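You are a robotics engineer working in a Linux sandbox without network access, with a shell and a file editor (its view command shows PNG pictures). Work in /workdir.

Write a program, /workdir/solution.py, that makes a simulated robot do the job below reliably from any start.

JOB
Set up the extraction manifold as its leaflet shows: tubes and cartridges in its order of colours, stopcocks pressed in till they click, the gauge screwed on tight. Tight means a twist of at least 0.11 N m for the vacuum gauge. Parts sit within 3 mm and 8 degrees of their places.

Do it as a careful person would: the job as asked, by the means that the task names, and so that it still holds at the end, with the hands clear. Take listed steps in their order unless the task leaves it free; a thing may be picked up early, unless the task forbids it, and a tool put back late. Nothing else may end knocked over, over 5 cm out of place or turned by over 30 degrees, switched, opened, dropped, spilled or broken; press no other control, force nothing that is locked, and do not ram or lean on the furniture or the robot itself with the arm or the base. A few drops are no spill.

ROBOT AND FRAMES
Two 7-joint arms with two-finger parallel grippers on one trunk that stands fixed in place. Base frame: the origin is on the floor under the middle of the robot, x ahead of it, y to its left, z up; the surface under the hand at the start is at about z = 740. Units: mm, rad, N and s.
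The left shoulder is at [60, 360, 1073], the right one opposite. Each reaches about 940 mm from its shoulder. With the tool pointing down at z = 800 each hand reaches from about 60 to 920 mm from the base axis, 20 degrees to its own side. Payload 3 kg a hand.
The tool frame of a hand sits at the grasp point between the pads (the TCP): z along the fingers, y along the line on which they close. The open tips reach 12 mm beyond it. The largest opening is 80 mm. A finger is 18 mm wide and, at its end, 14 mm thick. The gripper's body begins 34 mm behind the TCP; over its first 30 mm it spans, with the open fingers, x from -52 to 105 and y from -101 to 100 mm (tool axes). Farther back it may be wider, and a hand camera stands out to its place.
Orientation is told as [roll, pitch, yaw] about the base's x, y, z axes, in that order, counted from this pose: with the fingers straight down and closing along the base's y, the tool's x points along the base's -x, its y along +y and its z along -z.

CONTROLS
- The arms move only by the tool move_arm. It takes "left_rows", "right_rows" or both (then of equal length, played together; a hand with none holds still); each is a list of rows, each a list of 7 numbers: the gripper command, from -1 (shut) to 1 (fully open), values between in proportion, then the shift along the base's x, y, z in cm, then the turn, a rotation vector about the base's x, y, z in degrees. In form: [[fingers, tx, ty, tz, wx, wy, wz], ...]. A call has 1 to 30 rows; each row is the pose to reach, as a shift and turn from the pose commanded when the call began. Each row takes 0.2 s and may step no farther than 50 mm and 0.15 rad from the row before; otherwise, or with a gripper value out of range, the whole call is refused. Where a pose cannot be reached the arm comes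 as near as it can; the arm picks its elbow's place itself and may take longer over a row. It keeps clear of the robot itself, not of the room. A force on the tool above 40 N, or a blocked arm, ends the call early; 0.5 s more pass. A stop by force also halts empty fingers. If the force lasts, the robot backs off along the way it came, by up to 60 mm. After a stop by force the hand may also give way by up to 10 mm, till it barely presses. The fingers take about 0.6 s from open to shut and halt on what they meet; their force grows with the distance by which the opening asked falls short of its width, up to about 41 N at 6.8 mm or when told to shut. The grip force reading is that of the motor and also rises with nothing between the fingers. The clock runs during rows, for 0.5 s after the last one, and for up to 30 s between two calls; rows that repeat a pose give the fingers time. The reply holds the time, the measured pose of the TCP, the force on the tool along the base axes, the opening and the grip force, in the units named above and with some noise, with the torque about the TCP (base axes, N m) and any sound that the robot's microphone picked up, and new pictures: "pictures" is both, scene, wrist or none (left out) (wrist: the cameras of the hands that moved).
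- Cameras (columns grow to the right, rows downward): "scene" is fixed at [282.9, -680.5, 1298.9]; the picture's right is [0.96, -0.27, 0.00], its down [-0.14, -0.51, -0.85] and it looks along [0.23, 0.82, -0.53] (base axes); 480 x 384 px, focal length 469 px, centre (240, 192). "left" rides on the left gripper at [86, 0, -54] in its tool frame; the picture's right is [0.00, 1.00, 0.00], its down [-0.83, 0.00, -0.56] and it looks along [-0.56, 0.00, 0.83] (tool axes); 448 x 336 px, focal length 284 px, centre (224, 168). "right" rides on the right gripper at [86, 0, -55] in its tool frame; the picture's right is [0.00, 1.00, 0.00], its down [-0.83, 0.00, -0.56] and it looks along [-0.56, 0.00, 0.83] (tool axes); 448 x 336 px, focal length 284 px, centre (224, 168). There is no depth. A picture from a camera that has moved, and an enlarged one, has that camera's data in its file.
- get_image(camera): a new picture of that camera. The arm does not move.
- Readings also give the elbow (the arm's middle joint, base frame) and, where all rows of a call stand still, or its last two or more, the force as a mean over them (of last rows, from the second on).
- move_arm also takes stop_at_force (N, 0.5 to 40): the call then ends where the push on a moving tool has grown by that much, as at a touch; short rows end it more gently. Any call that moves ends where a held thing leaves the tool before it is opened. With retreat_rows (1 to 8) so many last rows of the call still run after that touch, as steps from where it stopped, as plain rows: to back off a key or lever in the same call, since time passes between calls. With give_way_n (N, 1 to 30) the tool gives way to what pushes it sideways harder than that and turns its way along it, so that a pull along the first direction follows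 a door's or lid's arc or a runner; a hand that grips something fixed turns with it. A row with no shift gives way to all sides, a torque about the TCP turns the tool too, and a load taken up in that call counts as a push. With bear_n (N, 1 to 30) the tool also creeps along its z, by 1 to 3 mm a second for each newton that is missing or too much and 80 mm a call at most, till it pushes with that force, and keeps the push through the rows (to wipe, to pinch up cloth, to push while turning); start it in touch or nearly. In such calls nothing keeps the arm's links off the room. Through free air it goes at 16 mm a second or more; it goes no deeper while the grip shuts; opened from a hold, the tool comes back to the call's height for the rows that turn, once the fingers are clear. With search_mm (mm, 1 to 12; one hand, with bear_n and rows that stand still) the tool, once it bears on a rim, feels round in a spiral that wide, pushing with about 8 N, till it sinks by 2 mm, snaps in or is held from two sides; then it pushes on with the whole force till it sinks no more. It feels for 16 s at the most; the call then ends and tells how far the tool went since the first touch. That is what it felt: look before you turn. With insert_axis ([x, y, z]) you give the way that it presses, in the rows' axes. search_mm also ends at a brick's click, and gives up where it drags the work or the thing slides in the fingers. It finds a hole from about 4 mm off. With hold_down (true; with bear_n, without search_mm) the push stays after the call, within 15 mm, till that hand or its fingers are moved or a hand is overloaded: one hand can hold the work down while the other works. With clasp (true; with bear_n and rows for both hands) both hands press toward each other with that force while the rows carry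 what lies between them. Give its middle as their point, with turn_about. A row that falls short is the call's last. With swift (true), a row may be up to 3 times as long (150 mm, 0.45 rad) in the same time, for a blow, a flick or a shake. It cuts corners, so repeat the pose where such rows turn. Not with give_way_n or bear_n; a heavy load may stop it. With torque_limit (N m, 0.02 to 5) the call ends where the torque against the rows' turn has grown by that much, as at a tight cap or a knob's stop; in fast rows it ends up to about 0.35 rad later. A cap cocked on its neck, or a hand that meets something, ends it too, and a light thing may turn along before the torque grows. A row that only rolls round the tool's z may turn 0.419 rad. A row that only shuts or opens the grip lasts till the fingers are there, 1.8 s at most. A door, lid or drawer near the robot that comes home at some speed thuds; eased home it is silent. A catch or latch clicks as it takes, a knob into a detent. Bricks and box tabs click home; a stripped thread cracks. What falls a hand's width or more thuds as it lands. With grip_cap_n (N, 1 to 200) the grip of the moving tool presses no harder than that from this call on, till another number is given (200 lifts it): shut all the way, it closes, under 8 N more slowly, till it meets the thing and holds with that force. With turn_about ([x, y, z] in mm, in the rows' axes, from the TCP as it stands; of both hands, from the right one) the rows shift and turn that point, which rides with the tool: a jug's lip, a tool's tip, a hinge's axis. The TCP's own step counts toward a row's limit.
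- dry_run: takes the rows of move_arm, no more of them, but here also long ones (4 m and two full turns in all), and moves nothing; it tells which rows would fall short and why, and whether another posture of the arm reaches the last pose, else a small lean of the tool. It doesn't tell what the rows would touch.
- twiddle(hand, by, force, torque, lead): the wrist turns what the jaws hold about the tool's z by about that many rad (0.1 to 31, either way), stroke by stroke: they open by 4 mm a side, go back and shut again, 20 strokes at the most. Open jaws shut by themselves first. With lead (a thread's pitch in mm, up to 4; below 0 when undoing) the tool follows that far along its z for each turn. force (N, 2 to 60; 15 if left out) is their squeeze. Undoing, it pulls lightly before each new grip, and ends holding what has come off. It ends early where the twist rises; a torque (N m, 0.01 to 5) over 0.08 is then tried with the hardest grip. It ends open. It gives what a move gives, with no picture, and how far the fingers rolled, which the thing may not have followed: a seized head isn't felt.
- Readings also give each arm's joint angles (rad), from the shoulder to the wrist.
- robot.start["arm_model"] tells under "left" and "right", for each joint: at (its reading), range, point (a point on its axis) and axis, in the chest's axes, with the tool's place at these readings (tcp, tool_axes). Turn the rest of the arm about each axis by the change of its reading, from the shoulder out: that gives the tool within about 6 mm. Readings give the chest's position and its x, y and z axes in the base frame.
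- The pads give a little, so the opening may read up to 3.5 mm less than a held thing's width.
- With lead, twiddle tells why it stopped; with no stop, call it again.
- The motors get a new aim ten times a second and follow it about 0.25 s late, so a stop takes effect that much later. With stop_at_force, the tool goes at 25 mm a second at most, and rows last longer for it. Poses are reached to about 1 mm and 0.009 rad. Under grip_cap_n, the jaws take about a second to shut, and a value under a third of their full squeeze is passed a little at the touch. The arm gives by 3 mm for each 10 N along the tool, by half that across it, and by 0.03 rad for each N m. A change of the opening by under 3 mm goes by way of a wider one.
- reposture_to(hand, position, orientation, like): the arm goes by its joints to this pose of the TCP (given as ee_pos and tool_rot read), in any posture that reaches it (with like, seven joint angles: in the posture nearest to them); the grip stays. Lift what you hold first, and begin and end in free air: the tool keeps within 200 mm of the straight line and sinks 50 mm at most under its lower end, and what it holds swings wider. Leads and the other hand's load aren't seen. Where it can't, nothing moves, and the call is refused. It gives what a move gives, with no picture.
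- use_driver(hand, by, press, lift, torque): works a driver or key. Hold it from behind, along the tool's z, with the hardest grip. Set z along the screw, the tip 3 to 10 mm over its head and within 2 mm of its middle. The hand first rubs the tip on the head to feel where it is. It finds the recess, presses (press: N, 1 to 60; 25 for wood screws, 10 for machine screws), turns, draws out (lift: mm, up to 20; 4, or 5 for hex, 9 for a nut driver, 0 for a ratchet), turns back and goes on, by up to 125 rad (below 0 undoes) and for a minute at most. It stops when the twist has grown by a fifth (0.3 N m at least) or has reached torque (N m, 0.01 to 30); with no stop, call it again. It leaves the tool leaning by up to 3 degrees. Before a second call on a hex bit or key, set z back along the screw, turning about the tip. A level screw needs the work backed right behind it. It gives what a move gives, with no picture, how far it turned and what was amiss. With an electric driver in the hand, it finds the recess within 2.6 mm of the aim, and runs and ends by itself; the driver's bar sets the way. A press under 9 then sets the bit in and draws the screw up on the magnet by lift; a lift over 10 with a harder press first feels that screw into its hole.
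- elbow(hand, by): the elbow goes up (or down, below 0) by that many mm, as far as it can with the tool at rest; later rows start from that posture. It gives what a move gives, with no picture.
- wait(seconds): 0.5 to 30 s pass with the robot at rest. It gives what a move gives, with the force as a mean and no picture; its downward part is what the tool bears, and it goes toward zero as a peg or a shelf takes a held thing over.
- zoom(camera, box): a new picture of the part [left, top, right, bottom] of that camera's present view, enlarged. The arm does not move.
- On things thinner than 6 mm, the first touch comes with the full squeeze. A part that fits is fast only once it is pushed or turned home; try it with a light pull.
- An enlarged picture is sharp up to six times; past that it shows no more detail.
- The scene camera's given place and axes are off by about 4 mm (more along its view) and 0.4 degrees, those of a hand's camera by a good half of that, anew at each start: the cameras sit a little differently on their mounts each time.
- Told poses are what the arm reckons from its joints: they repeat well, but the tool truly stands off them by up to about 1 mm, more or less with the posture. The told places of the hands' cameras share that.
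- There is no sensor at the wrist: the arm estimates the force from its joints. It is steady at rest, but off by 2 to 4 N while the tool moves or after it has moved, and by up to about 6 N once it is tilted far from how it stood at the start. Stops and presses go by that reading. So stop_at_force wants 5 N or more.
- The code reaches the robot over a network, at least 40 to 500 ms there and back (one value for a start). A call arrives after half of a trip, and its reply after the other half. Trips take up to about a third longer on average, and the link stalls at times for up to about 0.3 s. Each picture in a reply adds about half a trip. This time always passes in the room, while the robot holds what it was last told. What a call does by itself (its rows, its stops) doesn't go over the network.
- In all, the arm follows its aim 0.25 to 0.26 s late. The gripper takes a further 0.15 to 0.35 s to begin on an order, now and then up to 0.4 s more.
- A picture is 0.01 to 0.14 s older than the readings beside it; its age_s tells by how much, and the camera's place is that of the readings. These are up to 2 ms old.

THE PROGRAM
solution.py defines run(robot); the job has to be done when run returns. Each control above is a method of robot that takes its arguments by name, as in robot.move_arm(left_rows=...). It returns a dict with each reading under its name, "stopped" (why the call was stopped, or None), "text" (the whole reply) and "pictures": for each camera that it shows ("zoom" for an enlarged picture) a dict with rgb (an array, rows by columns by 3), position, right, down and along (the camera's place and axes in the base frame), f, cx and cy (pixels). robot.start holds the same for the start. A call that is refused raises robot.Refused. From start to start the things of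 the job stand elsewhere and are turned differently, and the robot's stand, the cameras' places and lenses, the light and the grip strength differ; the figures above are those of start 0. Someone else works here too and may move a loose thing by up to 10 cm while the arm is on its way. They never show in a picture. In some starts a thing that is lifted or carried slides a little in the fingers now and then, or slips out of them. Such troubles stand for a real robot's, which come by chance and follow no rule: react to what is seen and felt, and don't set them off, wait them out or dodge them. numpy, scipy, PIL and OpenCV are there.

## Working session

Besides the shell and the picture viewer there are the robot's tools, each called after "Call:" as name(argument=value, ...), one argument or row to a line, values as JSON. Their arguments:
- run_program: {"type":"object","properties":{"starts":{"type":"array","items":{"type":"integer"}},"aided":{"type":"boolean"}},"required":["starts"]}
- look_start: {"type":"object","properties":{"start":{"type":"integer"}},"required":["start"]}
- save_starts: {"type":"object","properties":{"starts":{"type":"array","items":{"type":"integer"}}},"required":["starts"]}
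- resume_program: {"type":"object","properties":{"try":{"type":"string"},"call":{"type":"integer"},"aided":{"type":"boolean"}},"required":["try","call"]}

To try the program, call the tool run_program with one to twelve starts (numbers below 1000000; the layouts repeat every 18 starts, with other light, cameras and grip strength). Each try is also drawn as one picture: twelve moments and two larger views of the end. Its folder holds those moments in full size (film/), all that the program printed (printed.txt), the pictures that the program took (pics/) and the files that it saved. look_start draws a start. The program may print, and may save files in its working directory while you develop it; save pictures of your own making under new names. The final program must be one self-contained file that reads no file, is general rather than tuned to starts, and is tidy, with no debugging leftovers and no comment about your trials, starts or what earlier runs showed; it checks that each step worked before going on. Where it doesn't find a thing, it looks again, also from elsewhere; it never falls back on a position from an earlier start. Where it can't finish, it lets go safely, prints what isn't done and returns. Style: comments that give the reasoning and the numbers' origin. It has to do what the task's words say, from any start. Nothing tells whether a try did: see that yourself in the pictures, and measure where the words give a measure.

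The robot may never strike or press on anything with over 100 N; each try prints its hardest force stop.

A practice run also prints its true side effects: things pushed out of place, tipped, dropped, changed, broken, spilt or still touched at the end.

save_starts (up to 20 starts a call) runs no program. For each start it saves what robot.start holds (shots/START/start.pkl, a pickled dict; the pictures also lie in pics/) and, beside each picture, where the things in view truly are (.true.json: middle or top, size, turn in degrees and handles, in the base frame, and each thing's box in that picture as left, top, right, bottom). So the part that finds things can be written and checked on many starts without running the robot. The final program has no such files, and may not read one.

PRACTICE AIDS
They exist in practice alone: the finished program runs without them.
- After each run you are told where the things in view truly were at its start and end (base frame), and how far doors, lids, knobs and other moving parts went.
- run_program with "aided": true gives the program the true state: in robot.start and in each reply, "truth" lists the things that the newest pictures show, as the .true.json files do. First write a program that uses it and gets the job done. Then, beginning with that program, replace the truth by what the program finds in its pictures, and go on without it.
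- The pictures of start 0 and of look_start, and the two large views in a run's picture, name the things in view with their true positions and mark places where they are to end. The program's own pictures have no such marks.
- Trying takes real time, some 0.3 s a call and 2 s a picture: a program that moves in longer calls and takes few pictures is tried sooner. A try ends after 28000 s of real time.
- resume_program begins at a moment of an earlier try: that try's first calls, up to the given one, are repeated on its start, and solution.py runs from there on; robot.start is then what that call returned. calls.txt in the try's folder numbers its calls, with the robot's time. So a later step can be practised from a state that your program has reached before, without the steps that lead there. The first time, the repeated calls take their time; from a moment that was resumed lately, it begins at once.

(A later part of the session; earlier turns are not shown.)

View /workdir/tmp/a1.png

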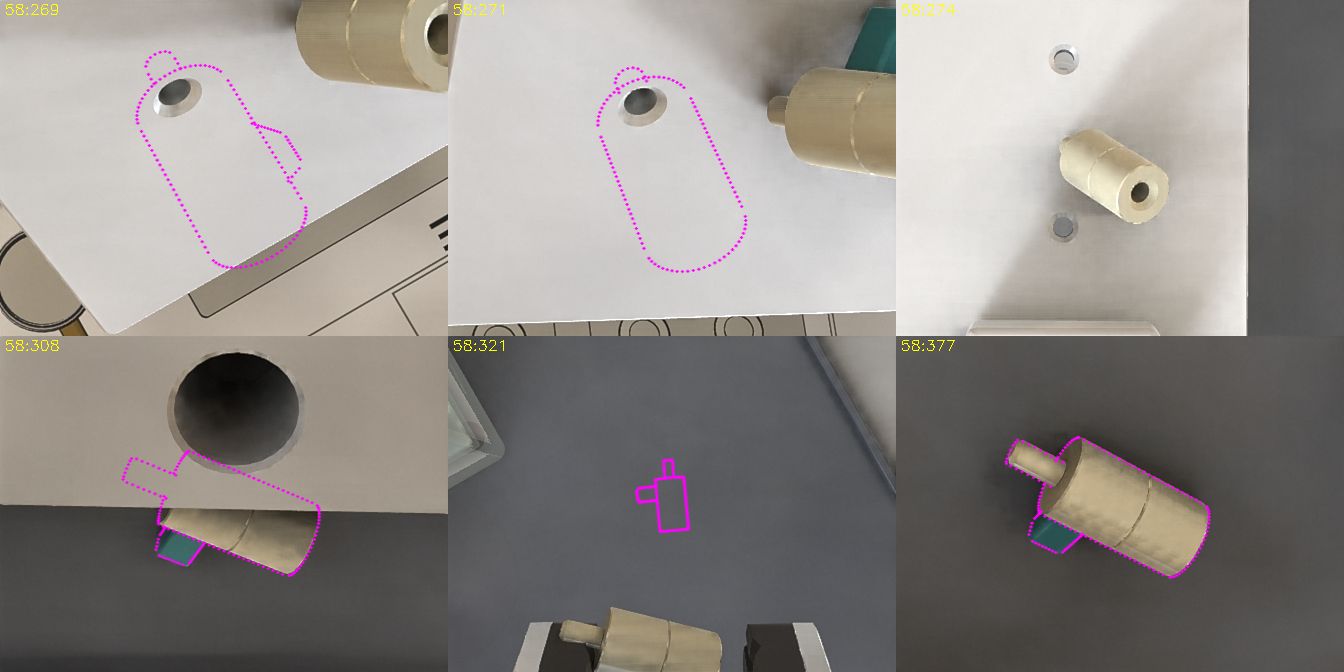

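```bash
cd /workdir && for s in 54 55 59; do echo "== $s"; grep -B7 -A1 "TROUBLE" runs/025_start$s/log.txt | cut -c1-185; done
```

```text
== 54
[195 532s]   holds left p[549.   38.6 962.7] z[-0.  0. -1.] F[-1.0, 0.7, -1.0] gap 13.3 gf 26.6
[196 532s]   grip stopcock [0.63, 0.46] slid [-0.4 -0.  -0.1] [ 0. -1.  1.] at [550.  44. 946.] tilt 2 ERR [ 0.6 -0.4 -0.7] ttilt 0 
[199 540s]   grip stopcock [0.38, 0.37] slid [-0.8  0.   0.5] [ 0. -2. -8.] at [545. 136. 919.] tilt 2 ERR [ 0.  -2.5 -0.2] ttilt 0 
[201 544s]      ! move_arm ['heard: snap']
[201 544s]   lower stopcock off [-0.2 -0.4  2.9] left p[550.3 136.8 915.8] z[ 0.01  0.05 -1.  ] F[-4.0, 2.1, 8.5] gap 12.9 gf 26.2
[205 549s]   measure stopcock [0.57] moved [-0.1 -0.   0. ] [ -0.  -0. -28.] at [546. 140. 899.] tilt 0 ERR [ 0.  -0.4  0. ] ttilt 0
[207 554s]   measure stopcock [0.43] moved [-0.2 -0.4 -0.1] [0. 0. 1.] at [546. 139. 899.] tilt 0 ERR [-0.2 -0.9 -0.1] ttilt 0
[207 554s] TROUBLE <run_path>.Trouble: the stopcock is off its place
[208 556s] PICK stopcock
--
[440 1165s]   locate blue cartridge [0.73, 0.74, 0.59, 0.48, 0.52, 0.29] True p [617. -49. 755.] at [626. -39. 755.] tilt 89 ERR [-0.2  0.5  0.4] ttilt 88
[440 1165s]   grasp blue cartridge right cost 5.7 toolz [-0.43 -0.14 -0.89] w 37 axis [ 0.9  -0.    0.43] at [-20.2   0.    0.8]
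[443 1177s]      ! move_arm ['the right forearm leant on something, up to 41 N', 'hardest press of base, trunk or arm so far: 41 N', 'stops so far: 1', 'stopped in row 6 (right hand): t
[444 1179s]      ! move_arm ['the right forearm leant on something, up to 6 N', 'hardest press of base, trunk or arm so far: 41 N', 'stops so far: 1']
[445 1184s]      ! move_arm ['hardest press of base, trunk or arm so far: 41 N', 'stops so far: 1']
[446 1186s]      ! move_arm ['hardest press of base, trunk or arm so far: 41 N', 'stops so far: 1']
[447 1186s]   locate blue cartridge [0.78, 0.33] True p [618. -47. 756.] at [626. -40. 755.] tilt 88 ERR [-0.2  0.4 -0.1] ttilt 88
[447 1186s] TROUBLE <run_path>.Trouble: the fingers met something on their way down to the blue cartridge
[448 1189s]      ! move_arm ['hardest press of base, trunk or arm so far: 41 N', 'stops so far: 1']
--
[452 1218s]      ! move_arm ['hardest press of base, trunk or arm so far: 41 N', 'stops so far: 1']
[453 1219s]      ! move_arm ['hardest press of base, trunk or arm so far: 41 N', 'stops so far: 1']
[454 1221s]      ! move_arm ['the right forearm leant on something, up to 23 N', 'hardest press of base, trunk or arm so far: 41 N', 'stops so far: 1']
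[455 1223s]      ! move_arm ['the right forearm leant on something, up to 24 N', 'hardest press of base, trunk or arm so far: 41 N', 'stops so far: 1']
[456 1228s]      ! move_arm ['hardest press of base, trunk or arm so far: 41 N', 'stops so far: 1']
[457 1230s]      ! move_arm ['hardest press of base, trunk or arm so far: 41 N', 'stops so far: 1']
[458 1230s]   locate blue cartridge [0.78, 0.34] True p [618. -47. 756.] at [626. -40. 755.] tilt 88 ERR [-0.4  0.   0.2] ttilt 88
[458 1230s] TROUBLE <run_path>.Trouble: the fingers met something on their way down to the blue cartridge
[459 1233s]      ! move_arm ['hardest press of base, trunk or arm so far: 41 N', 'stops so far: 1']
[459 1233s] SHIFT blue cartridge
[459 1233s] PICK blue cartridge
[459 1233s] TROUBLE <run_path>.Trouble: no hand has room to take the blue cartridge
[460 1241s]      ! move_arm ['hardest press of base, trunk or arm so far: 41 N', 'stops so far: 1']
--
[464 1269s]      ! move_arm ['hardest press of base, trunk or arm so far: 41 N', 'stops so far: 1']
[465 1270s]      ! move_arm ['hardest press of base, trunk or arm so far: 41 N', 'stops so far: 1']
[466 1273s]      ! move_arm ['the right forearm leant on something, up to 43 N', 'hardest press of base, trunk or arm so far: 42 N', 'stops so far: 2', 'stopped in row 6 (right hand): t
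[467 1274s]      ! move_arm ['the right forearm leant on something, up to 6 N', 'hardest press of base, trunk or arm so far: 42 N', 'stops so far: 2']
[468 1280s]      ! move_arm ['hardest press of base, trunk or arm so far: 42 N', 'stops so far: 2']
[469 1282s]      ! move_arm ['hardest press of base, trunk or arm so far: 42 N', 'stops so far: 2']
[470 1282s]   locate blue cartridge [0.76, 0.33] True p [618. -48. 756.] at [626. -40. 755.] tilt 88 ERR [-0.2  0.3  0.2] ttilt 88
[470 1282s] TROUBLE <run_path>.Trouble: the fingers met something on their way down to the blue cartridge
[471 1284s]      ! move_arm ['hardest press of base, trunk or arm so far: 42 N', 'stops so far: 2']
== 55
[387 873s]   grip red cartridge [0.68, 0.68] slid [ 0.2 -0.2 -0.3] [ 1.  1. -1.] at [447. 200. 801.] tilt 89 ERR [ 0.5 -0.   0.5] ttilt 88 
[390 881s]   grip red cartridge [0.72, 0.72, 0.44] slid [-0.1 -0.   0.1] [-0. -0.  0.] at [549. 177. 965.] tilt 0 ERR [-0.  -0.3  0.2] ttilt 0 socket [0.4 0.  1.2] at [544. 177. 899.] t
[392 886s]   lower red cartridge off [0.4 0.3 2.8] left p[556.7 183.9 960.8] z[-0.6  -0.54 -0.6 ] F[-1.3, -0.7, 4.7] gap 13.9 gf 33.2
[396 891s]   measure red cartridge [0.65] moved [0.1 0.2 1.5] [-1.  1.  0.] at [549. 178. 945.] tilt 1 ERR [-0.6  0.   0.7] ttilt 0
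[396 891s] STEP plug_cartridge blue -69.0 state395 cpu 184 pics 92
[396 891s] SHIFT blue cartridge
[396 891s] PICK blue cartridge
[396 891s] TROUBLE <run_path>.Trouble: no hand has room to take the blue cartridge
[397 900s] SHIFT blue cartridge
--
[430 996s] STEP click_again state429 cpu 226 pics 98
[430 996s] STEP set_gauge state429 cpu 226 pics 98
[430 996s] PICK gauge
[433 1006s]   measure gauge [0.6] moved [-0.4  1.7  0.3] [ 0. -0.  0.] at [462.  27. 762.] tilt 0 ERR [0.4 0.6 0.1] ttilt 0
[433 1006s]   grasp gauge right cost 7.9 toolz [ 0.41  0.11 -0.91] w 50 axis [-0.42 -0.   -0.91] at [13.9  0.  29.9]
[438 1016s]   holds right p[462.9  26.7 824. ] z[ 0.41  0.11 -0.9 ] F[0.1, -1.6, -2.2] gap 38.7 gf 32.8
[439 1016s]   grip gauge [0.0, 0.0] slid [0. 0. 0.] [0. 0. 0.] at [463.  27. 807.] tilt 0 ERR [ 0.3 -0.2 -0. ] ttilt 0 
[439 1016s] TROUBLE <run_path>.Trouble: the gauge does not sit square in the fingers
[442 1023s]   lower gauge off [-0.5  0.  -0. ] right p[461.5  26.9 780.1] z[ 0.41  0.11 -0.9 ] F[0.6, 1.1, -1.8] gap 38.7 gf 32.5
== 59
[130 260s] STEP free None state129 cpu 77 pics 45
[130 260s] STEP drag [551. 158. 746.] state129 cpu 115 pics 45
[130 260s] PICK tank
[132 292s]   measure tank [0.66] moved [ 0.6  0.  -0.3] [ 0. -0.  0.] at [500. 129. 811.] tilt 0 ERR [ 0.3 -0.2 -0.9] ttilt 0 dyaw 0.0
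[132 292s]   grasp tank left cost 2.5 toolz [-0.  0. -1.] w 18 axis [ 0.  0. -1.] at [ -0.  -40.5 118. ]
[137 301s]   dragged left p[584.8 157.2 870.8] z[-0.02  0.   -1.  ] F[-7.0, -0.2, 12.1] gap 11.5 gf 40.0
[142 310s]   measure tank [0.59] moved [-40.9   1.4  -0.4] [-0.  0. -0.] at [510. 130. 811.] tilt 0 ERR [-0.2 -0.  -0.6] ttilt 0 dyaw 0.3
[142 310s] TROUBLE <run_path>.Trouble: the tank did not follow the hand
[143 311s] PICK tank
--
[365 800s]   grip stopcock [0.53, 0.54] slid [-0.8 -0.1  0.1] [ 0. -2.  1.] at [498.  92. 946.] tilt 2 ERR [ 0.4  0.3 -0.1] ttilt 0 
[367 804s]   grip stopcock [0.22, 0.24] slid [0. 0. 0.] [0. 0. 0.] at [491.  88. 920.] tilt 0 ERR [-2.1 -2.3  1.1] ttilt 5 
[369 808s]   lower stopcock off [ 0.4 -0.7  3.4] left p[496.4  87.3 917.2] z[ 0.    0.04 -1.  ] F[-1.2, 1.4, 6.4] gap 13.0 gf 39.7
[370 810s]      ! move_arm ['heard: snap']
[370 810s]   lower stopcock off [0.4 0.1 5.8] left p[496.7  87.4 917. ] z[ 0.    0.03 -1.  ] F[-7.1, 5.9, 23.3] gap 13.0 gf 39.8
[374 815s]   measure stopcock [0.47] moved [ 0.6  0.6 -0.1] [ -0.  -0. -40.] at [493.  91. 899.] tilt 0 ERR [-0.3  0.3  0.4] ttilt 0
[376 820s]   measure stopcock [0.37] moved [-0.4 -0.7 -0.2] [-0. -0. -1.] at [492.  91. 899.] tilt 0 ERR [-0.6 -0.3  0.2] ttilt 0
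[376 820s] TROUBLE <run_path>.Trouble: the stopcock is off its place
[377 821s] PICK stopcock
```

```bash
cd /workdir && for s in 64 65 69; do echo "== $s"; grep -B4 -A3 "TROUBLE\|40 N\|above" runs/025_start$s/log.txt | cut -c1-215; done
```

```text
== 64
[266 593s] SHIFT stopcock
[266 593s] PICK stopcock
[268 607s]   locate stopcock [0.63, 0.63, 0.63, 0.63, 0.62, 0.32, 0.3, 0.33, 0.28, 0.34] True p [455. -47. 755.] at [460. -48. 755.] tilt 77 ERR [-0.7  1.2  1.6] ttilt 78
[268 607s]   grasp stopcock left cost 2.7 toolz [-0.1   0.2  -0.97] w 34 axis [ 1. -0. -0.] at [-13.8   0.    6.7]
[272 615s]      ! move_arm ['stops so far: 1, the hardest at 40 N', 'stopped in row 3 (left hand): the force on the tool passed its limit at 40 N (the readings are from after the stop); the commanded pose is now the
[273 616s]      ! move_arm ['stops so far: 1, the hardest at 40 N']
[273 616s] TROUBLE <run_path>.Trouble: the stopcock slipped out of the fingers
[274 618s]      ! move_arm ['stops so far: 1, the hardest at 40 N']
[275 619s]      ! move_arm ['stops so far: 1, the hardest at 40 N']
[276 624s]      ! move_arm ['stops so far: 1, the hardest at 40 N']
[278 624s]   locate stopcock [0.52, 0.51, 0.45, 0.5, 0.44, 0.25, 0.25, 0.26, 0.25, 0.18] True p [470. -48. 752.] at [463. -50. 753.] tilt 80 ERR [-0.4 -0.9  0.3] ttilt 81
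[278 624s] SHIFT stopcock
[278 624s] PICK stopcock
[279 644s]      ! move_arm ['stops so far: 1, the hardest at 40 N']
[280 644s]   locate stopcock [0.57, 0.57, 0.58, 0.58, 0.57, 0.27, 0.26, 0.29, 0.25, 0.3] True p [457. -48. 756.] at [462. -49. 754.] tilt 80 ERR [-0.6  0.2  0.6] ttilt 81
[280 644s]   grasp stopcock left cost 2.9 toolz [-0.11  0.27 -0.96] w 34 axis [ 0.99 -0.    0.12] at [-18.4   0.    5.5]
[281 650s]      ! move_arm ['stops so far: 1, the hardest at 40 N']
[282 650s]      ! move_arm ['stops so far: 1, the hardest at 40 N']
[283 652s]      ! move_arm ['stops so far: 1, the hardest at 40 N']
[284 654s]      ! move_arm ['stops so far: 1, the hardest at 40 N']
[285 655s]      ! move_arm ['stops so far: 1, the hardest at 40 N']
[285 655s]   holds left p[458.5 -41.1 808.9] z[-0.11  0.27 -0.96] F[-0.8, 0.9, 1.0] gap 13.1 gf 25.2
[286 663s]      ! move_arm ['stops so far: 1, the hardest at 40 N']
[287 664s]      ! move_arm ['stops so far: 1, the hardest at 40 N']
[287 664s]   lower stopcock off [-0.3 -0.1 -0.3] left p[486.5 105.8 764.4] z[-0.28 -0.11 -0.95] F[0.7, 1.9, 0.5] gap 13.1 gf 24.6
[288 666s]      ! move_arm ['stops so far: 1, the hardest at 40 N']
[289 667s]      ! move_arm ['stops so far: 1, the hardest at 40 N']
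[290 668s]      ! move_arm ['stops so far: 1, the hardest at 40 N']
[291 672s]      ! move_arm ['stops so far: 1, the hardest at 40 N']
[292 672s]   locate stopcock [0.44, 0.25] True p [490. 107. 756.] at [491. 116. 753.] tilt 90 ERR [ 0.2 -0.4  0.7] ttilt 90
[292 672s] PICK stopcock
[293 680s]      ! move_arm ['stops so far: 1, the hardest at 40 N']
[294 685s]      ! move_arm ['stops so far: 1, the hardest at 40 N']
[295 687s]      ! move_arm ['stops so far: 1, the hardest at 40 N']
[296 687s]   locate stopcock [0.57, 0.28] True p [489. 110. 754.] at [492. 116. 752.] tilt 90 ERR [1.1 0.1 0.4] ttilt 90
[296 687s]   grasp stopcock left cost 3.6 toolz [ 0.44  0.16 -0.89] w 24 axis [-0.89 -0.   -0.46] at [13.5  0.  17.8]
[297 691s]      ! move_arm ['stops so far: 1, the hardest at 40 N']
[298 692s]      ! move_arm ['stops so far: 1, the hardest at 40 N']
[299 694s]      ! move_arm ['stops so far: 1, the hardest at 40 N']
[300 695s]      ! move_arm ['stops so far: 1, the hardest at 40 N']
[301 696s]      ! move_arm ['stops so far: 1, the hardest at 40 N']
[301 696s]   holds left p[481.8 107.9 807.7] z[ 0.44  0.16 -0.89] F[-0.6, 1.5, -0.3] gap 12.9 gf 25.1
[302 696s]   grip stopcock [0.63, 0.64] slid [-1.2 -0.1  0.3] [3. 1. 2.] at [491. 117. 795.] tilt 91 ERR [-0.2 -0.4 -0.6] ttilt 90 
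[303 702s]      ! move_arm ['stops so far: 1, the hardest at 40 N']
[304 704s]      ! move_arm ['stops so far: 1, the hardest at 40 N']
[305 704s]   grip stopcock [0.25, 0.18] slid [0. 0. 0.] [0. 0. 0.] at [654. 179. 919.] tilt 0 ERR [ 0.2 -0.5  0.2] ttilt 1 
[306 706s]      ! move_arm ['stops so far: 1, the hardest at 40 N']
[307 707s]      ! move_arm ['stops so far: 1, the hardest at 40 N']
[307 707s]   lower stopcock off [ 0.  -0.6 -0.2] left p[662.1 188.9 913.8] z[-0.18 -0.88 -0.44] F[-1.8, 3.5, 0.6] gap 12.9 gf 24.7
[308 709s]      ! move_arm ['stops so far: 1, the hardest at 40 N']
[309 710s]      ! move_arm ['stops so far: 1, the hardest at 40 N']
[310 711s]      ! move_arm ['stops so far: 1, the hardest at 40 N']
[310 711s] PICK stopcock
[311 716s]      ! move_arm ['stops so far: 1, the hardest at 40 N']
[312 716s]   measure stopcock [0.58] moved [ 0.  -0.2  0. ] [-0.  0. -1.] at [655. 178. 900.] tilt 0 ERR [-0.3  0.2 -0.2] ttilt 0
[312 716s]   grasp stopcock left cost 1.6 toolz [ 0. -0. -1.] w 24 axis [-0. -0. -1.] at [-0. -0. 25.]
[313 719s]      ! move_arm ['stops so far: 1, the hardest at 40 N']
[314 720s]      ! move_arm ['stops so far: 1, the hardest at 40 N']
[315 722s]      ! move_arm ['stops so far: 1, the hardest at 40 N']
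[316 723s]      ! move_arm ['stops so far: 1, the hardest at 40 N']
[317 724s]      ! move_arm ['stops so far: 1, the hardest at 40 N']
[318 726s]      ! move_arm ['stops so far: 1, the hardest at 40 N']
[318 726s]   holds left p[659.3 178.6 961.8] z[-0.  0. -1.] F[-0.4, 1.0, -2.1] gap 13.4 gf 25.1
[319 726s]   grip stopcock [0.45, 0.46] slid [ 0.1 -0.   0.1] [-0. -1.  1.] at [654. 177. 945.] tilt 1 ERR [ 0.4 -1.1 -0.8] ttilt 0 
[320 728s]      ! move_arm ['stops so far: 1, the hardest at 40 N']
[321 728s]   grip stopcock [0.45, 0.43] slid [ 0.2 -0.  -0.2] [-0. -0.  0.] at [655. 179. 920.] tilt 0 ERR [-0.4 -0.5 -0. ] ttilt 1 
[322 729s]      ! move_arm ['stops so far: 1, the hardest at 40 N']
[323 732s]      ! move_arm ['heard: snap', 'stops so far: 1, the hardest at 40 N']
[323 732s]   lower stopcock off [ 0.1 -0.2  2.8] left p[659.8 178.6 915.1] z[-0.    0.02 -1.  ] F[-2.8, 1.1, 4.8] gap 13.4 gf 24.8
[324 734s]      ! move_arm ['stops so far: 1, the hardest at 40 N']
[325 735s]      ! move_arm ['stops so far: 1, the hardest at 40 N']
[326 736s]      ! move_arm ['stops so far: 1, the hardest at 40 N']
[327 736s]   measure stopcock [0.59] moved [0.  1.1 0. ] [0. 0. 3.] at [655. 179. 899.] tilt 0 ERR [-0.3  0.1 -0.1] ttilt 0
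[327 736s] STEP press_stopcock -69.0 state326 cpu 177 pics 77
[327 736s] SHIFT stopcock
[327 736s] PICK stopcock
[328 748s]      ! move_arm ['stops so far: 1, the hardest at 40 N']
[329 753s]      ! move_arm ['stops so far: 1, the hardest at 40 N']
[330 754s]      ! move_arm ['stops so far: 1, the hardest at 40 N']
[331 754s]   locate stopcock [0.46, 0.46, 0.46, 0.45, 0.45, 0.23] True p [ 728. -270.  748.] at [ 726. -264.  747.] tilt 91 ERR [0.4 0.4 0.6] ttilt 90
[331 754s]   grasp stopcock right cost 4.6 toolz [ 0.01  0.03 -1.  ] w 32 axis [-1.   -0.   -0.01] at [ 3.8 -0.   6.8]
[332 760s]      ! move_arm ['stops so far: 1, the hardest at 40 N']
[333 761s]      ! move_arm ['stops so far: 1, the hardest at 40 N']
[334 763s]      ! move_arm ['stops so far: 1, the hardest at 40 N']
[335 764s]      ! move_arm ['stops so far: 1, the hardest at 40 N']
[336 766s]      ! move_arm ['stops so far: 1, the hardest at 40 N']
[336 766s]   holds right p[ 727.2 -261.7  800.4] z[ 0.    0.02 -1.  ] F[-0.2, 0.9, -0.3] gap 24.7 gf 25.2
[337 771s]      ! move_arm ['stops so far: 1, the hardest at 40 N']
[338 773s]      ! move_arm ['stops so far: 1, the hardest at 40 N']
[338 773s]   lower stopcock off [ 0.4  0.7 -0.5] right p[ 726.  -385.6  754.9] z[-0.01  0.02 -1.  ] F[-0.4, 0.2, 0.9] gap 24.7 gf 25.2
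[339 775s]      ! move_arm ['stops so far: 1, the hardest at 40 N']
[340 776s]      ! move_arm ['stops so far: 1, the hardest at 40 N']
[341 777s]      ! move_arm ['stops so far: 1, the hardest at 40 N']
[342 780s]      ! move_arm ['stops so far: 1, the hardest at 40 N']
[343 780s]   locate stopcock [0.48, 0.2] True p [ 731. -392.  748.] at [ 725. -388.  746.] tilt 91 ERR [-0.1  0.   0.2] ttilt 90
[343 780s] PICK stopcock
[344 785s]      ! move_arm ['stops so far: 1, the hardest at 40 N']
[345 785s]   locate stopcock [0.42, 0.22] True p [ 730. -392.  747.] at [ 725. -388.  746.] tilt 90 ERR [-0.1  0.2 -0.2] ttilt 90
[345 785s]   grasp stopcock right cost 2.1 toolz [-0.04  0.49 -0.87] w 24 axis [-0.87  0.   -0.49] at [12.6  0.  18.1]
[346 790s]      ! move_arm ['stops so far: 1, the hardest at 40 N']
[347 790s]      ! move_arm ['stops so far: 1, the hardest at 40 N']
[348 792s]      ! move_arm ['stops so far: 1, the hardest at 40 N']
[349 794s]      ! move_arm ['stops so far: 1, the hardest at 40 N']
[350 796s]      ! move_arm ['stops so far: 1, the hardest at 40 N']
[350 796s]   holds right p[ 730.5 -399.4  801.4] z[-0.04  0.49 -0.87] F[-0.2, 0.3, -0.9] gap 12.9 gf 25.1
[351 796s]   grip stopcock [0.54, 0.55] slid [-0.7 -0.1  0.3] [1. 1. 1.] at [ 725. -388.  790.] tilt 91 ERR [-0.3 -0.2 -0.7] ttilt 90 
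[352 801s]      ! move_arm ['stops so far: 1, the hardest at 40 N']
[353 803s]      ! move_arm ['stops so far: 1, the hardest at 40 N']
[354 803s]   grip stopcock [0.27, 0.27] slid [-0.2 -0.   0.1] [-0.  0. -0.] at [665.  41. 920.] tilt 0 ERR [0.1 0.4 0.1] ttilt 1 
[355 805s]      ! move_arm ['stops so far: 1, the hardest at 40 N']
[356 806s]      ! move_arm ['stops so far: 1, the hardest at 40 N']
[356 806s]   lower stopcock off [0.2 0.8 0.1] right p[659.8  30.9 914.4] z[ 0.    0.88 -0.48] F[-1.0, 0.0, -0.1] gap 12.9 gf 25.1
[357 808s]      ! move_arm ['stops so far: 1, the hardest at 40 N']
[358 810s]      ! move_arm ['stops so far: 1, the hardest at 40 N']
[359 810s]      ! move_arm ['stops so far: 1, the hardest at 40 N']
[359 810s] PICK stopcock
[360 817s]      ! move_arm ['stops so far: 1, the hardest at 40 N']
[361 820s]      ! move_arm ['stops so far: 1, the hardest at 40 N']
[362 820s]   measure stopcock [0.56] moved [-0.   0.4 -0. ] [-0. -0.  1.] at [664.  42. 900.] tilt 0 ERR [ 0.5  0.1 -0.2] ttilt 0
[362 820s]   grasp stopcock right cost 3.3 toolz [-0.04  0.13 -0.99] w 24 axis [ 0.14 -0.   -0.99] at [-3.5  0.  24.8]
[363 823s]      ! move_arm ['stops so far: 1, the hardest at 40 N']
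[364 824s]      ! move_arm ['stops so far: 1, the hardest at 40 N']
[365 826s]      ! move_arm ['stops so far: 1, the hardest at 40 N']
[366 827s]      ! move_arm ['stops so far: 1, the hardest at 40 N']
[367 829s]      ! move_arm ['stops so far: 1, the hardest at 40 N']
[368 830s]      ! move_arm ['stops so far: 1, the hardest at 40 N']
[368 830s]   holds right p[659.7  40.1 962.2] z[-0.06  0.12 -0.99] F[-0.5, 1.0, -1.9] gap 13.4 gf 25.2
[369 830s]   grip stopcock [0.57, 0.58] slid [-0.2  0.   0. ] [ 0. -1. -1.] at [664.  42. 945.] tilt 1 ERR [ 0.3 -0.8 -0.8] ttilt 0 
[370 836s]      ! move_arm ['stops so far: 1, the hardest at 40 N']
[371 839s]      ! move_arm ['stops so far: 1, the hardest at 40 N']
[372 839s]   grip stopcock [0.51, 0.38] slid [ 0.2  0.  -0.5] [ 0.  0. -1.] at [654.  40. 920.] tilt 0 ERR [ 0.   0.3 -0.6] ttilt 1 
[373 840s]      ! move_arm ['stops so far: 1, the hardest at 40 N']
[374 843s]      ! move_arm ['heard: snap', 'stops so far: 1, the hardest at 40 N']
[374 843s]   lower stopcock off [ 0.1 -0.1  3.3] right p[659.9  40.3 915.7] z[-0.   -0.15 -0.99] F[-0.7, -0.7, 7.8] gap 13.4 gf 25.0
[375 845s]      ! move_arm ['stops so far: 1, the hardest at 40 N']
[376 846s]      ! move_arm ['stops so far: 1, the hardest at 40 N']
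[377 847s]      ! move_arm ['stops so far: 1, the hardest at 40 N']
[378 847s]   measure stopcock [0.65] moved [ 0.1 -0.6 -0. ] [-0. -0. -2.] at [655.  40. 899.] tilt 0 ERR [-0.1 -0.2 -0.1] ttilt 0
[378 847s] STEP plug_cartridge yellow 29.0 state377 cpu 199 pics 86
[378 847s] PICK yellow cartridge
[379 855s]      ! move_arm ['stops so far: 1, the hardest at 40 N']
[380 860s]      ! move_arm ['stops so far: 1, the hardest at 40 N']
[381 860s]   locate yellow cartridge [0.63, 0.23] True p [571. 387. 756.] at [574. 376. 754.] tilt 88 ERR [-0.1 -0.  -0.6] ttilt 88
[381 860s]   grasp yellow cartridge left cost 2.0 toolz [ 0.15 -0.58 -0.8 ] w 26 axis [-0.78  0.   -0.62] at [32.3  0.  37.8]
[382 863s]      ! move_arm ['stops so far: 1, the hardest at 40 N']
[383 864s]      ! move_arm ['stops so far: 1, the hardest at 40 N']
[384 866s]      ! move_arm ['stops so far: 1, the hardest at 40 N']
[385 867s]      ! move_arm ['stops so far: 1, the hardest at 40 N']
[386 869s]      ! move_arm ['stops so far: 1, the hardest at 40 N']
[386 869s]   holds left p[569.2 395.4 810.1] z[ 0.15 -0.57 -0.81] F[-0.9, 1.7, -0.8] gap 13.9 gf 24.9
[387 869s]   grip yellow cartridge [0.83, 0.83] slid [ 0.7 -0.1  0. ] [-0.  1.  0.] at [574. 376. 800.] tilt 89 ERR [ 0.3 -0.4 -0.2] ttilt 88 
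[388 874s]      ! move_arm ['stops so far: 1, the hardest at 40 N']
[389 880s]      ! move_arm ['stops so far: 1, the hardest at 40 N']
[390 880s]   grip yellow cartridge [0.87, 0.86, 0.44] slid [-0.1  0.1  0.1] [ 0. -0. -0.] at [659. 137. 966.] tilt 1 ERR [ 0.1 -0.6 -0.1] ttilt 0 socket [-0.5  0.3 -0.3] at [654. 138. 899.] tilt 0 ERR [-0.8 -0.4 -0.
[391 881s]      ! move_arm ['stops so far: 1, the hardest at 40 N']
[392 884s]      ! move_arm ['stops so far: 1, the hardest at 40 N']
[392 884s]   lower yellow cartridge off [ 0.3 -0.2  3.5] left p[664.8 145.7 964.9] z[-0.42 -0.66 -0.62] F[-3.2, 2.5, 10.3] gap 13.9 gf 25.1
[393 886s]      ! move_arm ['stops so far: 1, the hardest at 40 N']
[394 888s]      ! move_arm ['stops so far: 1, the hardest at 40 N']
[395 889s]      ! move_arm ['stops so far: 1, the hardest at 40 N']
[396 889s]   measure yellow cartridge [0.69] moved [-0.   0.8  0.2] [-0.  0.  0.] at [660. 138. 944.] tilt 0 ERR [-0.2  0.2  0.1] ttilt 0
[396 889s] STEP plug_cartridge green -29.0 state395 cpu 205 pics 90
[396 889s] PICK green cartridge
[397 899s]      ! move_arm ['stops so far: 1, the hardest at 40 N']
[398 901s]      ! move_arm ['stops so far: 1, the hardest at 40 N']
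[399 905s]      ! move_arm ['stops so far: 1, the hardest at 40 N']
[400 905s]   locate green cartridge [0.74, 0.4] True p [ 734. -299.  749.] at [ 725. -304.  749.] tilt 89 ERR [ 0.4 -0.5 -0. ] ttilt 88
[400 905s]   grasp green cartridge right cost 2.7 toolz [-0.25 -0.16 -0.95] w 26 axis [-0.95 -0.   -0.32] at [38.9  0.  22.7]
[401 909s]      ! move_arm ['stops so far: 1, the hardest at 40 N']
[402 910s]      ! move_arm ['stops so far: 1, the hardest at 40 N']
[403 912s]      ! move_arm ['stops so far: 1, the hardest at 40 N']
[404 913s]      ! move_arm ['stops so far: 1, the hardest at 40 N']
[405 915s]      ! move_arm ['stops so far: 1, the hardest at 40 N']
[405 915s]   holds right p[ 737.7 -295.4  803. ] z[-0.25 -0.17 -0.95] F[-0.9, 1.0, -1.8] gap 14.6 gf 24.7
[406 915s]   grip green cartridge [0.52, 0.52] slid [ 0.8  0.1 -0.4] [-0. -0.  0.] at [ 724. -304.  794.] tilt 88 ERR [ 0.  -0.2  0.1] ttilt 87 
[407 920s]      ! move_arm ['stops so far: 1, the hardest at 40 N']
[408 920s]   grip green cartridge [0.71, 0.71, 0.26] slid [ 0.1 -0.2 -0.1] [0. 0. 0.] at [660.  80. 966.] tilt 1 ERR [ 0.4 -0.6 -0.7] ttilt 1 socket [ 0.3  0.  -1. ] at [655.  80. 898.] tilt 0 ERR [-0.3  0.4 -1.1] t
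[409 922s]      ! move_arm ['stops so far: 1, the hardest at 40 N']
< truncated lines 180-524 >
...378 855s]   locate red cartridge [0.67, 0.66, 0.65, 0.67, 0.66, 0.32, 0.3, 0.26, 0.38, 0.26] True p [647. -48. 755.] at [636. -44. 756.] tilt 88 ERR [-0.2 -1.1  0. ] ttilt 86
[378 855s]   grasp red cartridge left cost 3.6 toolz [-0.09  0.05 -0.99] w 25 axis [-0.99 -0.   -0.14] at [48.8  0.  15.1]
[379 859s]      ! move_arm ['stops so far: 1, the hardest at 40 N']
[380 860s]      ! move_arm ['stops so far: 1, the hardest at 40 N']
[381 862s]      ! move_arm ['stops so far: 1, the hardest at 40 N']
[382 864s]      ! move_arm ['stops so far: 1, the hardest at 40 N']
[383 865s]      ! move_arm ['stops so far: 1, the hardest at 40 N']
[383 865s]   holds left p[655.5 -54.4 810.6] z[-0.1   0.05 -0.99] F[1.4, 2.3, -0.9] gap 13.9 gf 23.8
[384 865s]   grip red cartridge [0.81, 0.81] slid [ 0.7 -0.1 -0.6] [ 0. -0. -0.] at [635. -44. 802.] tilt 88 ERR [-0.7 -0.1  0.4] ttilt 87 
[385 871s]      ! move_arm ['stops so far: 1, the hardest at 40 N']
[386 873s]      ! move_arm ['stops so far: 1, the hardest at 40 N']
[387 873s]   grip red cartridge [0.77, 0.78, 0.26] slid [-0.3  0.   0.4] [-0. -0.  0.] at [550. 177. 966.] tilt 1 ERR [-0.1  0.1  0.4] ttilt 1 socket [-0.3  0.1  0.5] at [545. 178. 899.] tilt 0 ERR [ 0.4 -0.1  0.5] 
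[388 875s]      ! move_arm ['stops so far: 1, the hardest at 40 N']
[389 878s]      ! move_arm ['stops so far: 1, the hardest at 40 N']
[389 878s]   lower red cartridge off [0.4 0.  2.5] left p[556.7 182.9 966.8] z[-0.78 -0.6  -0.15] F[1.5, 1.3, 8.0] gap 13.9 gf 23.8
[390 880s]      ! move_arm ['stops so far: 1, the hardest at 40 N']
[391 882s]      ! move_arm ['stops so far: 1, the hardest at 40 N']
[392 883s]      ! move_arm ['stops so far: 1, the hardest at 40 N']
[393 883s]   measure red cartridge [0.66] moved [-3.  -1.5  0.1] [-0.  1. -0.] at [548. 177. 944.] tilt 1 ERR [-3.  -1.4  0.1] ttilt 0
[393 883s] STEP plug_cartridge blue -69.0 state392 cpu 171 pics 96
[393 883s] PICK blue cartridge
[394 900s]      ! move_arm ['stops so far: 1, the hardest at 40 N']
[395 904s]      ! move_arm ['stops so far: 1, the hardest at 40 N']
[396 909s]      ! move_arm ['stops so far: 1, the hardest at 40 N']
[397 910s]      ! move_arm ['stops so far: 1, the hardest at 40 N']
[398 910s]   locate blue cartridge [0.7, 0.43] True p [ 456. -343.  749.] at [ 448. -352.  748.] tilt 87 ERR [-0.2  0.3 -0.7] ttilt 88
[398 910s]   grasp blue cartridge right cost 2.2 toolz [-0.39 -0.44 -0.81] w 26 axis [-0.78  0.   -0.62] at [36.1  0.  41.1]
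[399 918s]      ! move_arm ['stops so far: 1, the hardest at 40 N']
[400 919s]      ! move_arm ['stops so far: 1, the hardest at 40 N']
[401 921s]      ! move_arm ['stops so far: 1, the hardest at 40 N']
[402 922s]      ! move_arm ['stops so far: 1, the hardest at 40 N']
[403 924s]      ! move_arm ['stops so far: 1, the hardest at 40 N']
[403 924s]   holds right p[ 464.7 -333.6  803.8] z[-0.39 -0.44 -0.81] F[0.8, -0.6, -2.2] gap 14.8 gf 23.9
[404 924s]   grip blue cartridge [0.48, 0.48] slid [ 0.3 -0.1 -0.2] [ 0.  1. -0.] at [ 448. -352.  794.] tilt 89 ERR [ 0.1 -0.3 -0.4] ttilt 88 
[405 930s]      ! move_arm ['stops so far: 1, the hardest at 40 N']
[406 932s]      ! move_arm ['stops so far: 1, the hardest at 40 N']
[407 932s]   grip blue cartridge [0.67, 0.67, 0.43] slid [ 0.1 -0.2 -0.1] [-0.  1.  0.] at [551.  41. 966.] tilt 1 ERR [ 0.9 -0.2  0. ] ttilt 1 socket [ 0.2  0.2 -1.2] at [546.  41. 898.] tilt 0 ERR [ 0.   0.6 -0.9]
[408 934s]      ! move_arm ['stops so far: 1, the hardest at 40 N']
[409 937s]      ! move_arm ['stops so far: 1, the hardest at 40 N']
[409 937s]   lower blue cartridge off [0.1 0.  3.8] right p[555.7  32.2 969. ] z[-0.41  0.69 -0.59] F[-1.6, -2.8, 8.5] gap 14.8 gf 23.8
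[410 939s]      ! move_arm ['stops so far: 1, the hardest at 40 N']
[411 941s]      ! move_arm ['stops so far: 1, the hardest at 40 N']
[412 942s]      ! move_arm ['stops so far: 1, the hardest at 40 N']
[413 942s]   measure blue cartridge [0.67] moved [ 0.8 -0.6 -0.6] [ 1.  0. -0.] at [552.  39. 944.] tilt 1 ERR [ 0.7 -0.5 -0.3] ttilt 0
[413 942s] STEP click_again state412 cpu 186 pics 100
[413 942s] STEP set_gauge state412 cpu 186 pics 100
[413 942s] PICK gauge
[414 950s]      ! move_arm ['stops so far: 1, the hardest at 40 N']
[415 952s]      ! move_arm ['stops so far: 1, the hardest at 40 N']
[416 957s]      ! move_arm ['stops so far: 1, the hardest at 40 N']
[417 957s]   measure gauge [0.96] moved [-1.3 -0.4  0.1] [-0. -0.  0.] at [391. 124. 763.] tilt 0 ERR [-0.3 -0.1  0.5] ttilt 0
[417 957s]   grasp gauge left cost 3.9 toolz [-0.12  0.07 -0.99] w 50 axis [ 0.14 -0.   -0.99] at [-4.6  0.  32.7]
[418 961s]      ! move_arm ['stops so far: 1, the hardest at 40 N']
[419 962s]      ! move_arm ['stops so far: 1, the hardest at 40 N']
[420 964s]      ! move_arm ['stops so far: 1, the hardest at 40 N']
[421 966s]      ! move_arm ['stops so far: 1, the hardest at 40 N']
[422 967s]      ! move_arm ['stops so far: 1, the hardest at 40 N']
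[422 967s]   holds left p[390.6 123.5 824.7] z[-0.12  0.07 -0.99] F[1.5, 1.4, -2.9] gap 39.1 gf 23.9
[423 967s]   grip gauge [0.96, 0.96] slid [-0.1  0.  -0.4] [-0. -0. -0.] at [391. 123. 808.] tilt 0 ERR [-0.1  0.3  0.5] ttilt 0 
[424 972s]      ! move_arm ['stops so far: 1, the hardest at 40 N']
[425 972s]   grip gauge [0.95, 0.95] slid [ 0.1  0.  -0. ] [-0.  0. -0.] at [550. -34. 855.] tilt 1 ERR [ 0.  -0.   0.4] ttilt 0 
[426 974s]      ! move_arm ['stops so far: 1, the hardest at 40 N']
[427 976s]      ! move_arm ['stops so far: 1, the hardest at 40 N', "stopped in row 8 (left hand): the force on the tool changed by as much as was asked; the commanded pose now lies on the row's line, as far along a
[427 976s]   lower gauge off [-0.2 -0.2  3.9] left p[550.2 -34.6 855.7] z[-0.07  0.12 -0.99] F[1.7, -0.3, -0.1] gap 39.1 gf 24.2
[428 978s]      ! move_arm ['stops so far: 1, the hardest at 40 N']
[429 980s]      ! move_arm ['stops so far: 1, the hardest at 40 N']
[430 981s]      ! move_arm ['stops so far: 1, the hardest at 40 N']
[431 981s]   measure gauge [0.73] moved [ 0.1 -1.1  0.2] [-0. -0.  0.] at [551. -36. 838.] tilt 0 ERR [ 0.7 -0.7 -0. ] ttilt 0
[431 981s] STEP tighten_gauge state430 cpu 189 pics 104
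[432 986s]      ! move_arm ['stops so far: 1, the hardest at 40 N']
[433 992s]      ! move_arm ['stops so far: 1, the hardest at 40 N']
[434 996s]      ! move_arm ['stops so far: 1, the hardest at 40 N']
[435 999s]      ! move_arm ['stops so far: 1, the hardest at 40 N']
[436 1001s]      ! move_arm ['stops so far: 1, the hardest at 40 N']
[437 1008s]      ! twiddle ['stops so far: 1, the hardest at 40 N', 'fingers rolled: 0.698', 'strokes: 1']
[438 1010s]      ! move_arm ['stops so far: 1, the hardest at 40 N']
[439 1016s]      ! twiddle ['stops so far: 1, the hardest at 40 N', 'fingers rolled: 0.698', 'strokes: 1']
[440 1018s]      ! move_arm ['stops so far: 1, the hardest at 40 N']
[441 1025s]      ! twiddle ['stops so far: 1, the hardest at 40 N', 'fingers rolled: 0.698', 'strokes: 1']
[442 1027s]      ! move_arm ['stops so far: 1, the hardest at 40 N']
[443 1033s]      ! twiddle ['stops so far: 1, the hardest at 40 N', 'fingers rolled: 0.698', 'strokes: 1']
[444 1035s]      ! move_arm ['stops so far: 1, the hardest at 40 N']
[445 1041s]      ! twiddle ['stops so far: 1, the hardest at 40 N', 'fingers rolled: 0.698', 'strokes: 1']
[446 1043s]      ! move_arm ['stops so far: 1, the hardest at 40 N']
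[447 1050s]      ! twiddle ['stops so far: 1, the hardest at 40 N', 'fingers rolled: 0.698', 'strokes: 1']
[448 1052s]      ! move_arm ['stops so far: 1, the hardest at 40 N']
[449 1058s]      ! twiddle ['stops so far: 1, the hardest at 40 N', 'fingers rolled: 0.698', 'strokes: 1']
[450 1060s]      ! move_arm ['stops so far: 1, the hardest at 40 N']
[451 1067s]      ! twiddle ['stops so far: 1, the hardest at 40 N', 'fingers rolled: 0.698', 'strokes: 1']
[452 1068s]      ! move_arm ['stops so far: 1, the hardest at 40 N']
[453 1075s]      ! twiddle ['stops so far: 1, the hardest at 40 N', 'fingers rolled: 0.698', 'strokes: 1']
[454 1077s]      ! move_arm ['stops so far: 1, the hardest at 40 N']
[455 1084s]      ! twiddle ['stops so far: 1, the hardest at 40 N', 'fingers rolled: 0.698', 'strokes: 1']
[456 1086s]      ! move_arm ['stops so far: 1, the hardest at 40 N']
[457 1092s]      ! twiddle ['stops so far: 1, the hardest at 40 N', 'fingers rolled: 0.698', 'strokes: 1']
[458 1094s]      ! move_arm ['stops so far: 1, the hardest at 40 N']
[459 1101s]      ! twiddle ['stops so far: 1, the hardest at 40 N', 'fingers rolled: 0.698', 'strokes: 1']
[460 1103s]      ! move_arm ['stops so far: 1, the hardest at 40 N']
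[461 1109s]      ! twiddle ['stops so far: 1, the hardest at 40 N', 'fingers rolled: 0.698', 'strokes: 1']
[462 1111s]      ! move_arm ['stops so far: 1, the hardest at 40 N']
[463 1118s]      ! twiddle ['stops so far: 1, the hardest at 40 N', 'fingers rolled: 0.698', 'strokes: 1']
[464 1120s]      ! move_arm ['stops so far: 1, the hardest at 40 N']
[465 1126s]      ! twiddle ['stops so far: 1, the hardest at 40 N', 'fingers rolled: 0.698', 'strokes: 1']
[466 1128s]      ! move_arm ['stops so far: 1, the hardest at 40 N']
[467 1135s]      ! twiddle ['stops so far: 1, the hardest at 40 N', 'fingers rolled: 0.698', 'strokes: 1']
[468 1137s]      ! move_arm ['stops so far: 1, the hardest at 40 N']
[469 1143s]      ! twiddle ['stops so far: 1, the hardest at 40 N', 'fingers rolled: 0.698', 'strokes: 1']
[470 1145s]      ! move_arm ['stops so far: 1, the hardest at 40 N']
[471 1151s]      ! twiddle ['stops so far: 1, the hardest at 40 N', 'fingers rolled: 0.698', 'strokes: 1']
[472 1153s]      ! move_arm ['stops so far: 1, the hardest at 40 N']
[473 1160s]      ! twiddle ['stops so far: 1, the hardest at 40 N', 'fingers rolled: 0.698', 'strokes: 1']
[474 1162s]      ! move_arm ['stops so far: 1, the hardest at 40 N']
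[475 1168s]      ! twiddle ['stops so far: 1, the hardest at 40 N', 'fingers rolled: 0.698', 'strokes: 1']
[476 1170s]      ! move_arm ['stops so far: 1, the hardest at 40 N']
[477 1176s]      ! twiddle ['stops so far: 1, the hardest at 40 N', 'fingers rolled: 0.698', 'strokes: 1']
[478 1178s]      ! move_arm ['stops so far: 1, the hardest at 40 N']
[479 1184s]      ! twiddle ['stops so far: 1, the hardest at 40 N', 'fingers rolled: 0.698', 'strokes: 1']
[480 1186s]      ! move_arm ['stops so far: 1, the hardest at 40 N']
[481 1193s]      ! twiddle ['stops so far: 1, the hardest at 40 N', 'fingers rolled: 0.698', 'strokes: 1']
[482 1195s]      ! move_arm ['stops so far: 1, the hardest at 40 N']
[483 1201s]      ! twiddle ['stops so far: 1, the hardest at 40 N', 'fingers rolled: 0.698', 'strokes: 1']
[484 1203s]      ! move_arm ['stops so far: 1, the hardest at 40 N']
[485 1210s]      ! twiddle ['stops so far: 1, the hardest at 40 N', 'fingers rolled: 0.698', 'strokes: 1']
[486 1212s]      ! move_arm ['stops so far: 1, the hardest at 40 N']
[487 1218s]      ! twiddle ['stops so far: 1, the hardest at 40 N', 'fingers rolled: 0.698', 'strokes: 1']
[488 1220s]      ! move_arm ['stops so far: 1, the hardest at 40 N']
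[489 1227s]      ! twiddle ['stops so far: 1, the hardest at 40 N', 'fingers rolled: 0.698', 'strokes: 1']
[490 1229s]      ! move_arm ['stops so far: 1, the hardest at 40 N']
[491 1235s]      ! twiddle ['stops so far: 1, the hardest at 40 N', 'fingers rolled: 0.698', 'strokes: 1']
[492 1237s]      ! move_arm ['stops so far: 1, the hardest at 40 N']
[493 1244s]      ! twiddle ['stops so far: 1, the hardest at 40 N', 'fingers rolled: 0.698', 'strokes: 1']
[494 1246s]      ! move_arm ['stops so far: 1, the hardest at 40 N']
[495 1252s]      ! twiddle ['stops so far: 1, the hardest at 40 N', 'fingers rolled: 0.698', 'strokes: 1']
[496 1254s]      ! move_arm ['stops so far: 1, the hardest at 40 N']
[497 1260s]      ! twiddle ['stops so far: 1, the hardest at 40 N', 'fingers rolled: 0.698', 'strokes: 1']
[498 1262s]      ! move_arm ['stops so far: 1, the hardest at 40 N']
[499 1269s]      ! twiddle ['stops so far: 1, the hardest at 40 N', 'fingers rolled: 0.698', 'strokes: 1']
[500 1271s]      ! move_arm ['stops so far: 1, the hardest at 40 N']
[501 1277s]      ! twiddle ['stops so far: 1, the hardest at 40 N', 'fingers rolled: 0.698', 'strokes: 1']
[502 1279s]      ! move_arm ['stops so far: 1, the hardest at 40 N']
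[503 1286s]      ! twiddle ['stops so far: 1, the hardest at 40 N', 'fingers rolled: 0.698', 'strokes: 1']
[504 1288s]      ! move_arm ['stops so far: 1, the hardest at 40 N']
[505 1294s]      ! twiddle ['stops so far: 1, the hardest at 40 N', 'fingers rolled: 0.698', 'strokes: 1']
[506 1296s]      ! move_arm ['stops so far: 1, the hardest at 40 N']
[507 1311s]      ! twiddle ['stops so far: 1, the hardest at 40 N', 'fingers rolled: 0.524', 'strokes: 2', 'stopped: the twist at the wrist rose to the torque asked for']
[508 1312s]      ! move_arm ['stops so far: 1, the hardest at 40 N']
[509 1325s]      ! twiddle ['stops so far: 1, the hardest at 40 N', 'fingers rolled: 0.017', 'strokes: 2', 'stopped: the twist at the wrist rose to the torque asked for']
[510 1327s]      ! move_arm ['stops so far: 1, the hardest at 40 N']
[510 1327s] REVIEW
[511 1332s]      ! move_arm ['stops so far: 1, the hardest at 40 N']
[512 1332s]   measure stopcock [0.49] moved [ 1.5  0.1 -0. ] [-0. -0. -1.] at [547. 138. 899.] tilt 0 ERR [0.8 0.3 0. ] ttilt 0
[513 1332s]   measure stopcock [0.5] moved [ 0.8  0.2 -0. ] [ 0. -0. -1.] at [546. 178. 899.] tilt 0 ERR [0.2 0.3 0.4] ttilt 0
[514 1332s]   measure stopcock [0.53] moved [ 0.6 -0.4 -0. ] [ 0. -0. -1.] at [546.  80. 899.] tilt 0 ERR [0.2 0.2 0.2] ttilt 0
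--
[516 1332s]   measure red cartridge [0.56] moved [ 5.4  2.5 -0.4] [ 0. -0. -0.] at [553. 179. 944.] tilt 1 ERR [ 1.4  0.8 -0.3] ttilt 0
[517 1332s]   measure yellow cartridge [0.64] moved [ 2.8 -0.6  0.1] [-0. -0.  0.] at [552. 138. 944.] tilt 0 ERR [ 1.3  0.2 -0. ] ttilt 0
[518 1332s]   measure green cartridge [0.67] moved [ 2.3 -1.5 -0.5] [-1.  0.  0.] at [553.  80. 943.] tilt 1 ERR [ 2.4  0.  -0.6] ttilt 0
[519 1332s]   measure blue cartridge [0.7] moved [0.8 0.1 0.1] [-0. -0.  0.] at [552.  40. 944.] tilt 0 ERR [ 1.5 -0.2 -0.2] ttilt 0
[520 1340s]      ! move_arm ['stops so far: 1, the hardest at 40 N']
== 69
[123 296s] PICK lid
[125 304s]   measure lid [0.08] moved [0. 0. 0.] [0. 0. 0.] at [536. 439. 767.] tilt 0 ERR [56.8 -0.3  0.4] ttilt 0 dyaw 1.1
[127 308s]   measure lid [0.15] moved [0. 0. 0.] [0. 0. 0.] at [536. 439. 767.] tilt 0 ERR [56.8 -0.3  0.4] ttilt 0 dyaw 1.1
[129 311s]   measure lid [0.12] moved [0. 0. 0.] [0. 0. 0.] at [536. 439. 767.] tilt 0 ERR [56.8 -0.3  0.4] ttilt 0 dyaw 1.1
[129 311s] TROUBLE <run_path>.Trouble: the lid is not where it should be
[132 316s]   measure lid [0.89] moved [-0.9 -1.1  0.3] [-0.  0. -1.] at [479. 439. 768.] tilt 0 ERR [0.1 0.2 0.7] ttilt 0 dyaw 0.3
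[132 316s] PICK lid
[134 323s]   measure lid [0.84] moved [-0.3  0.1  0.3] [-0. -0. -0.] at [479. 439. 768.] tilt 0 ERR [-0.2  0.3  1.1] ttilt 0 dyaw 0.1
```

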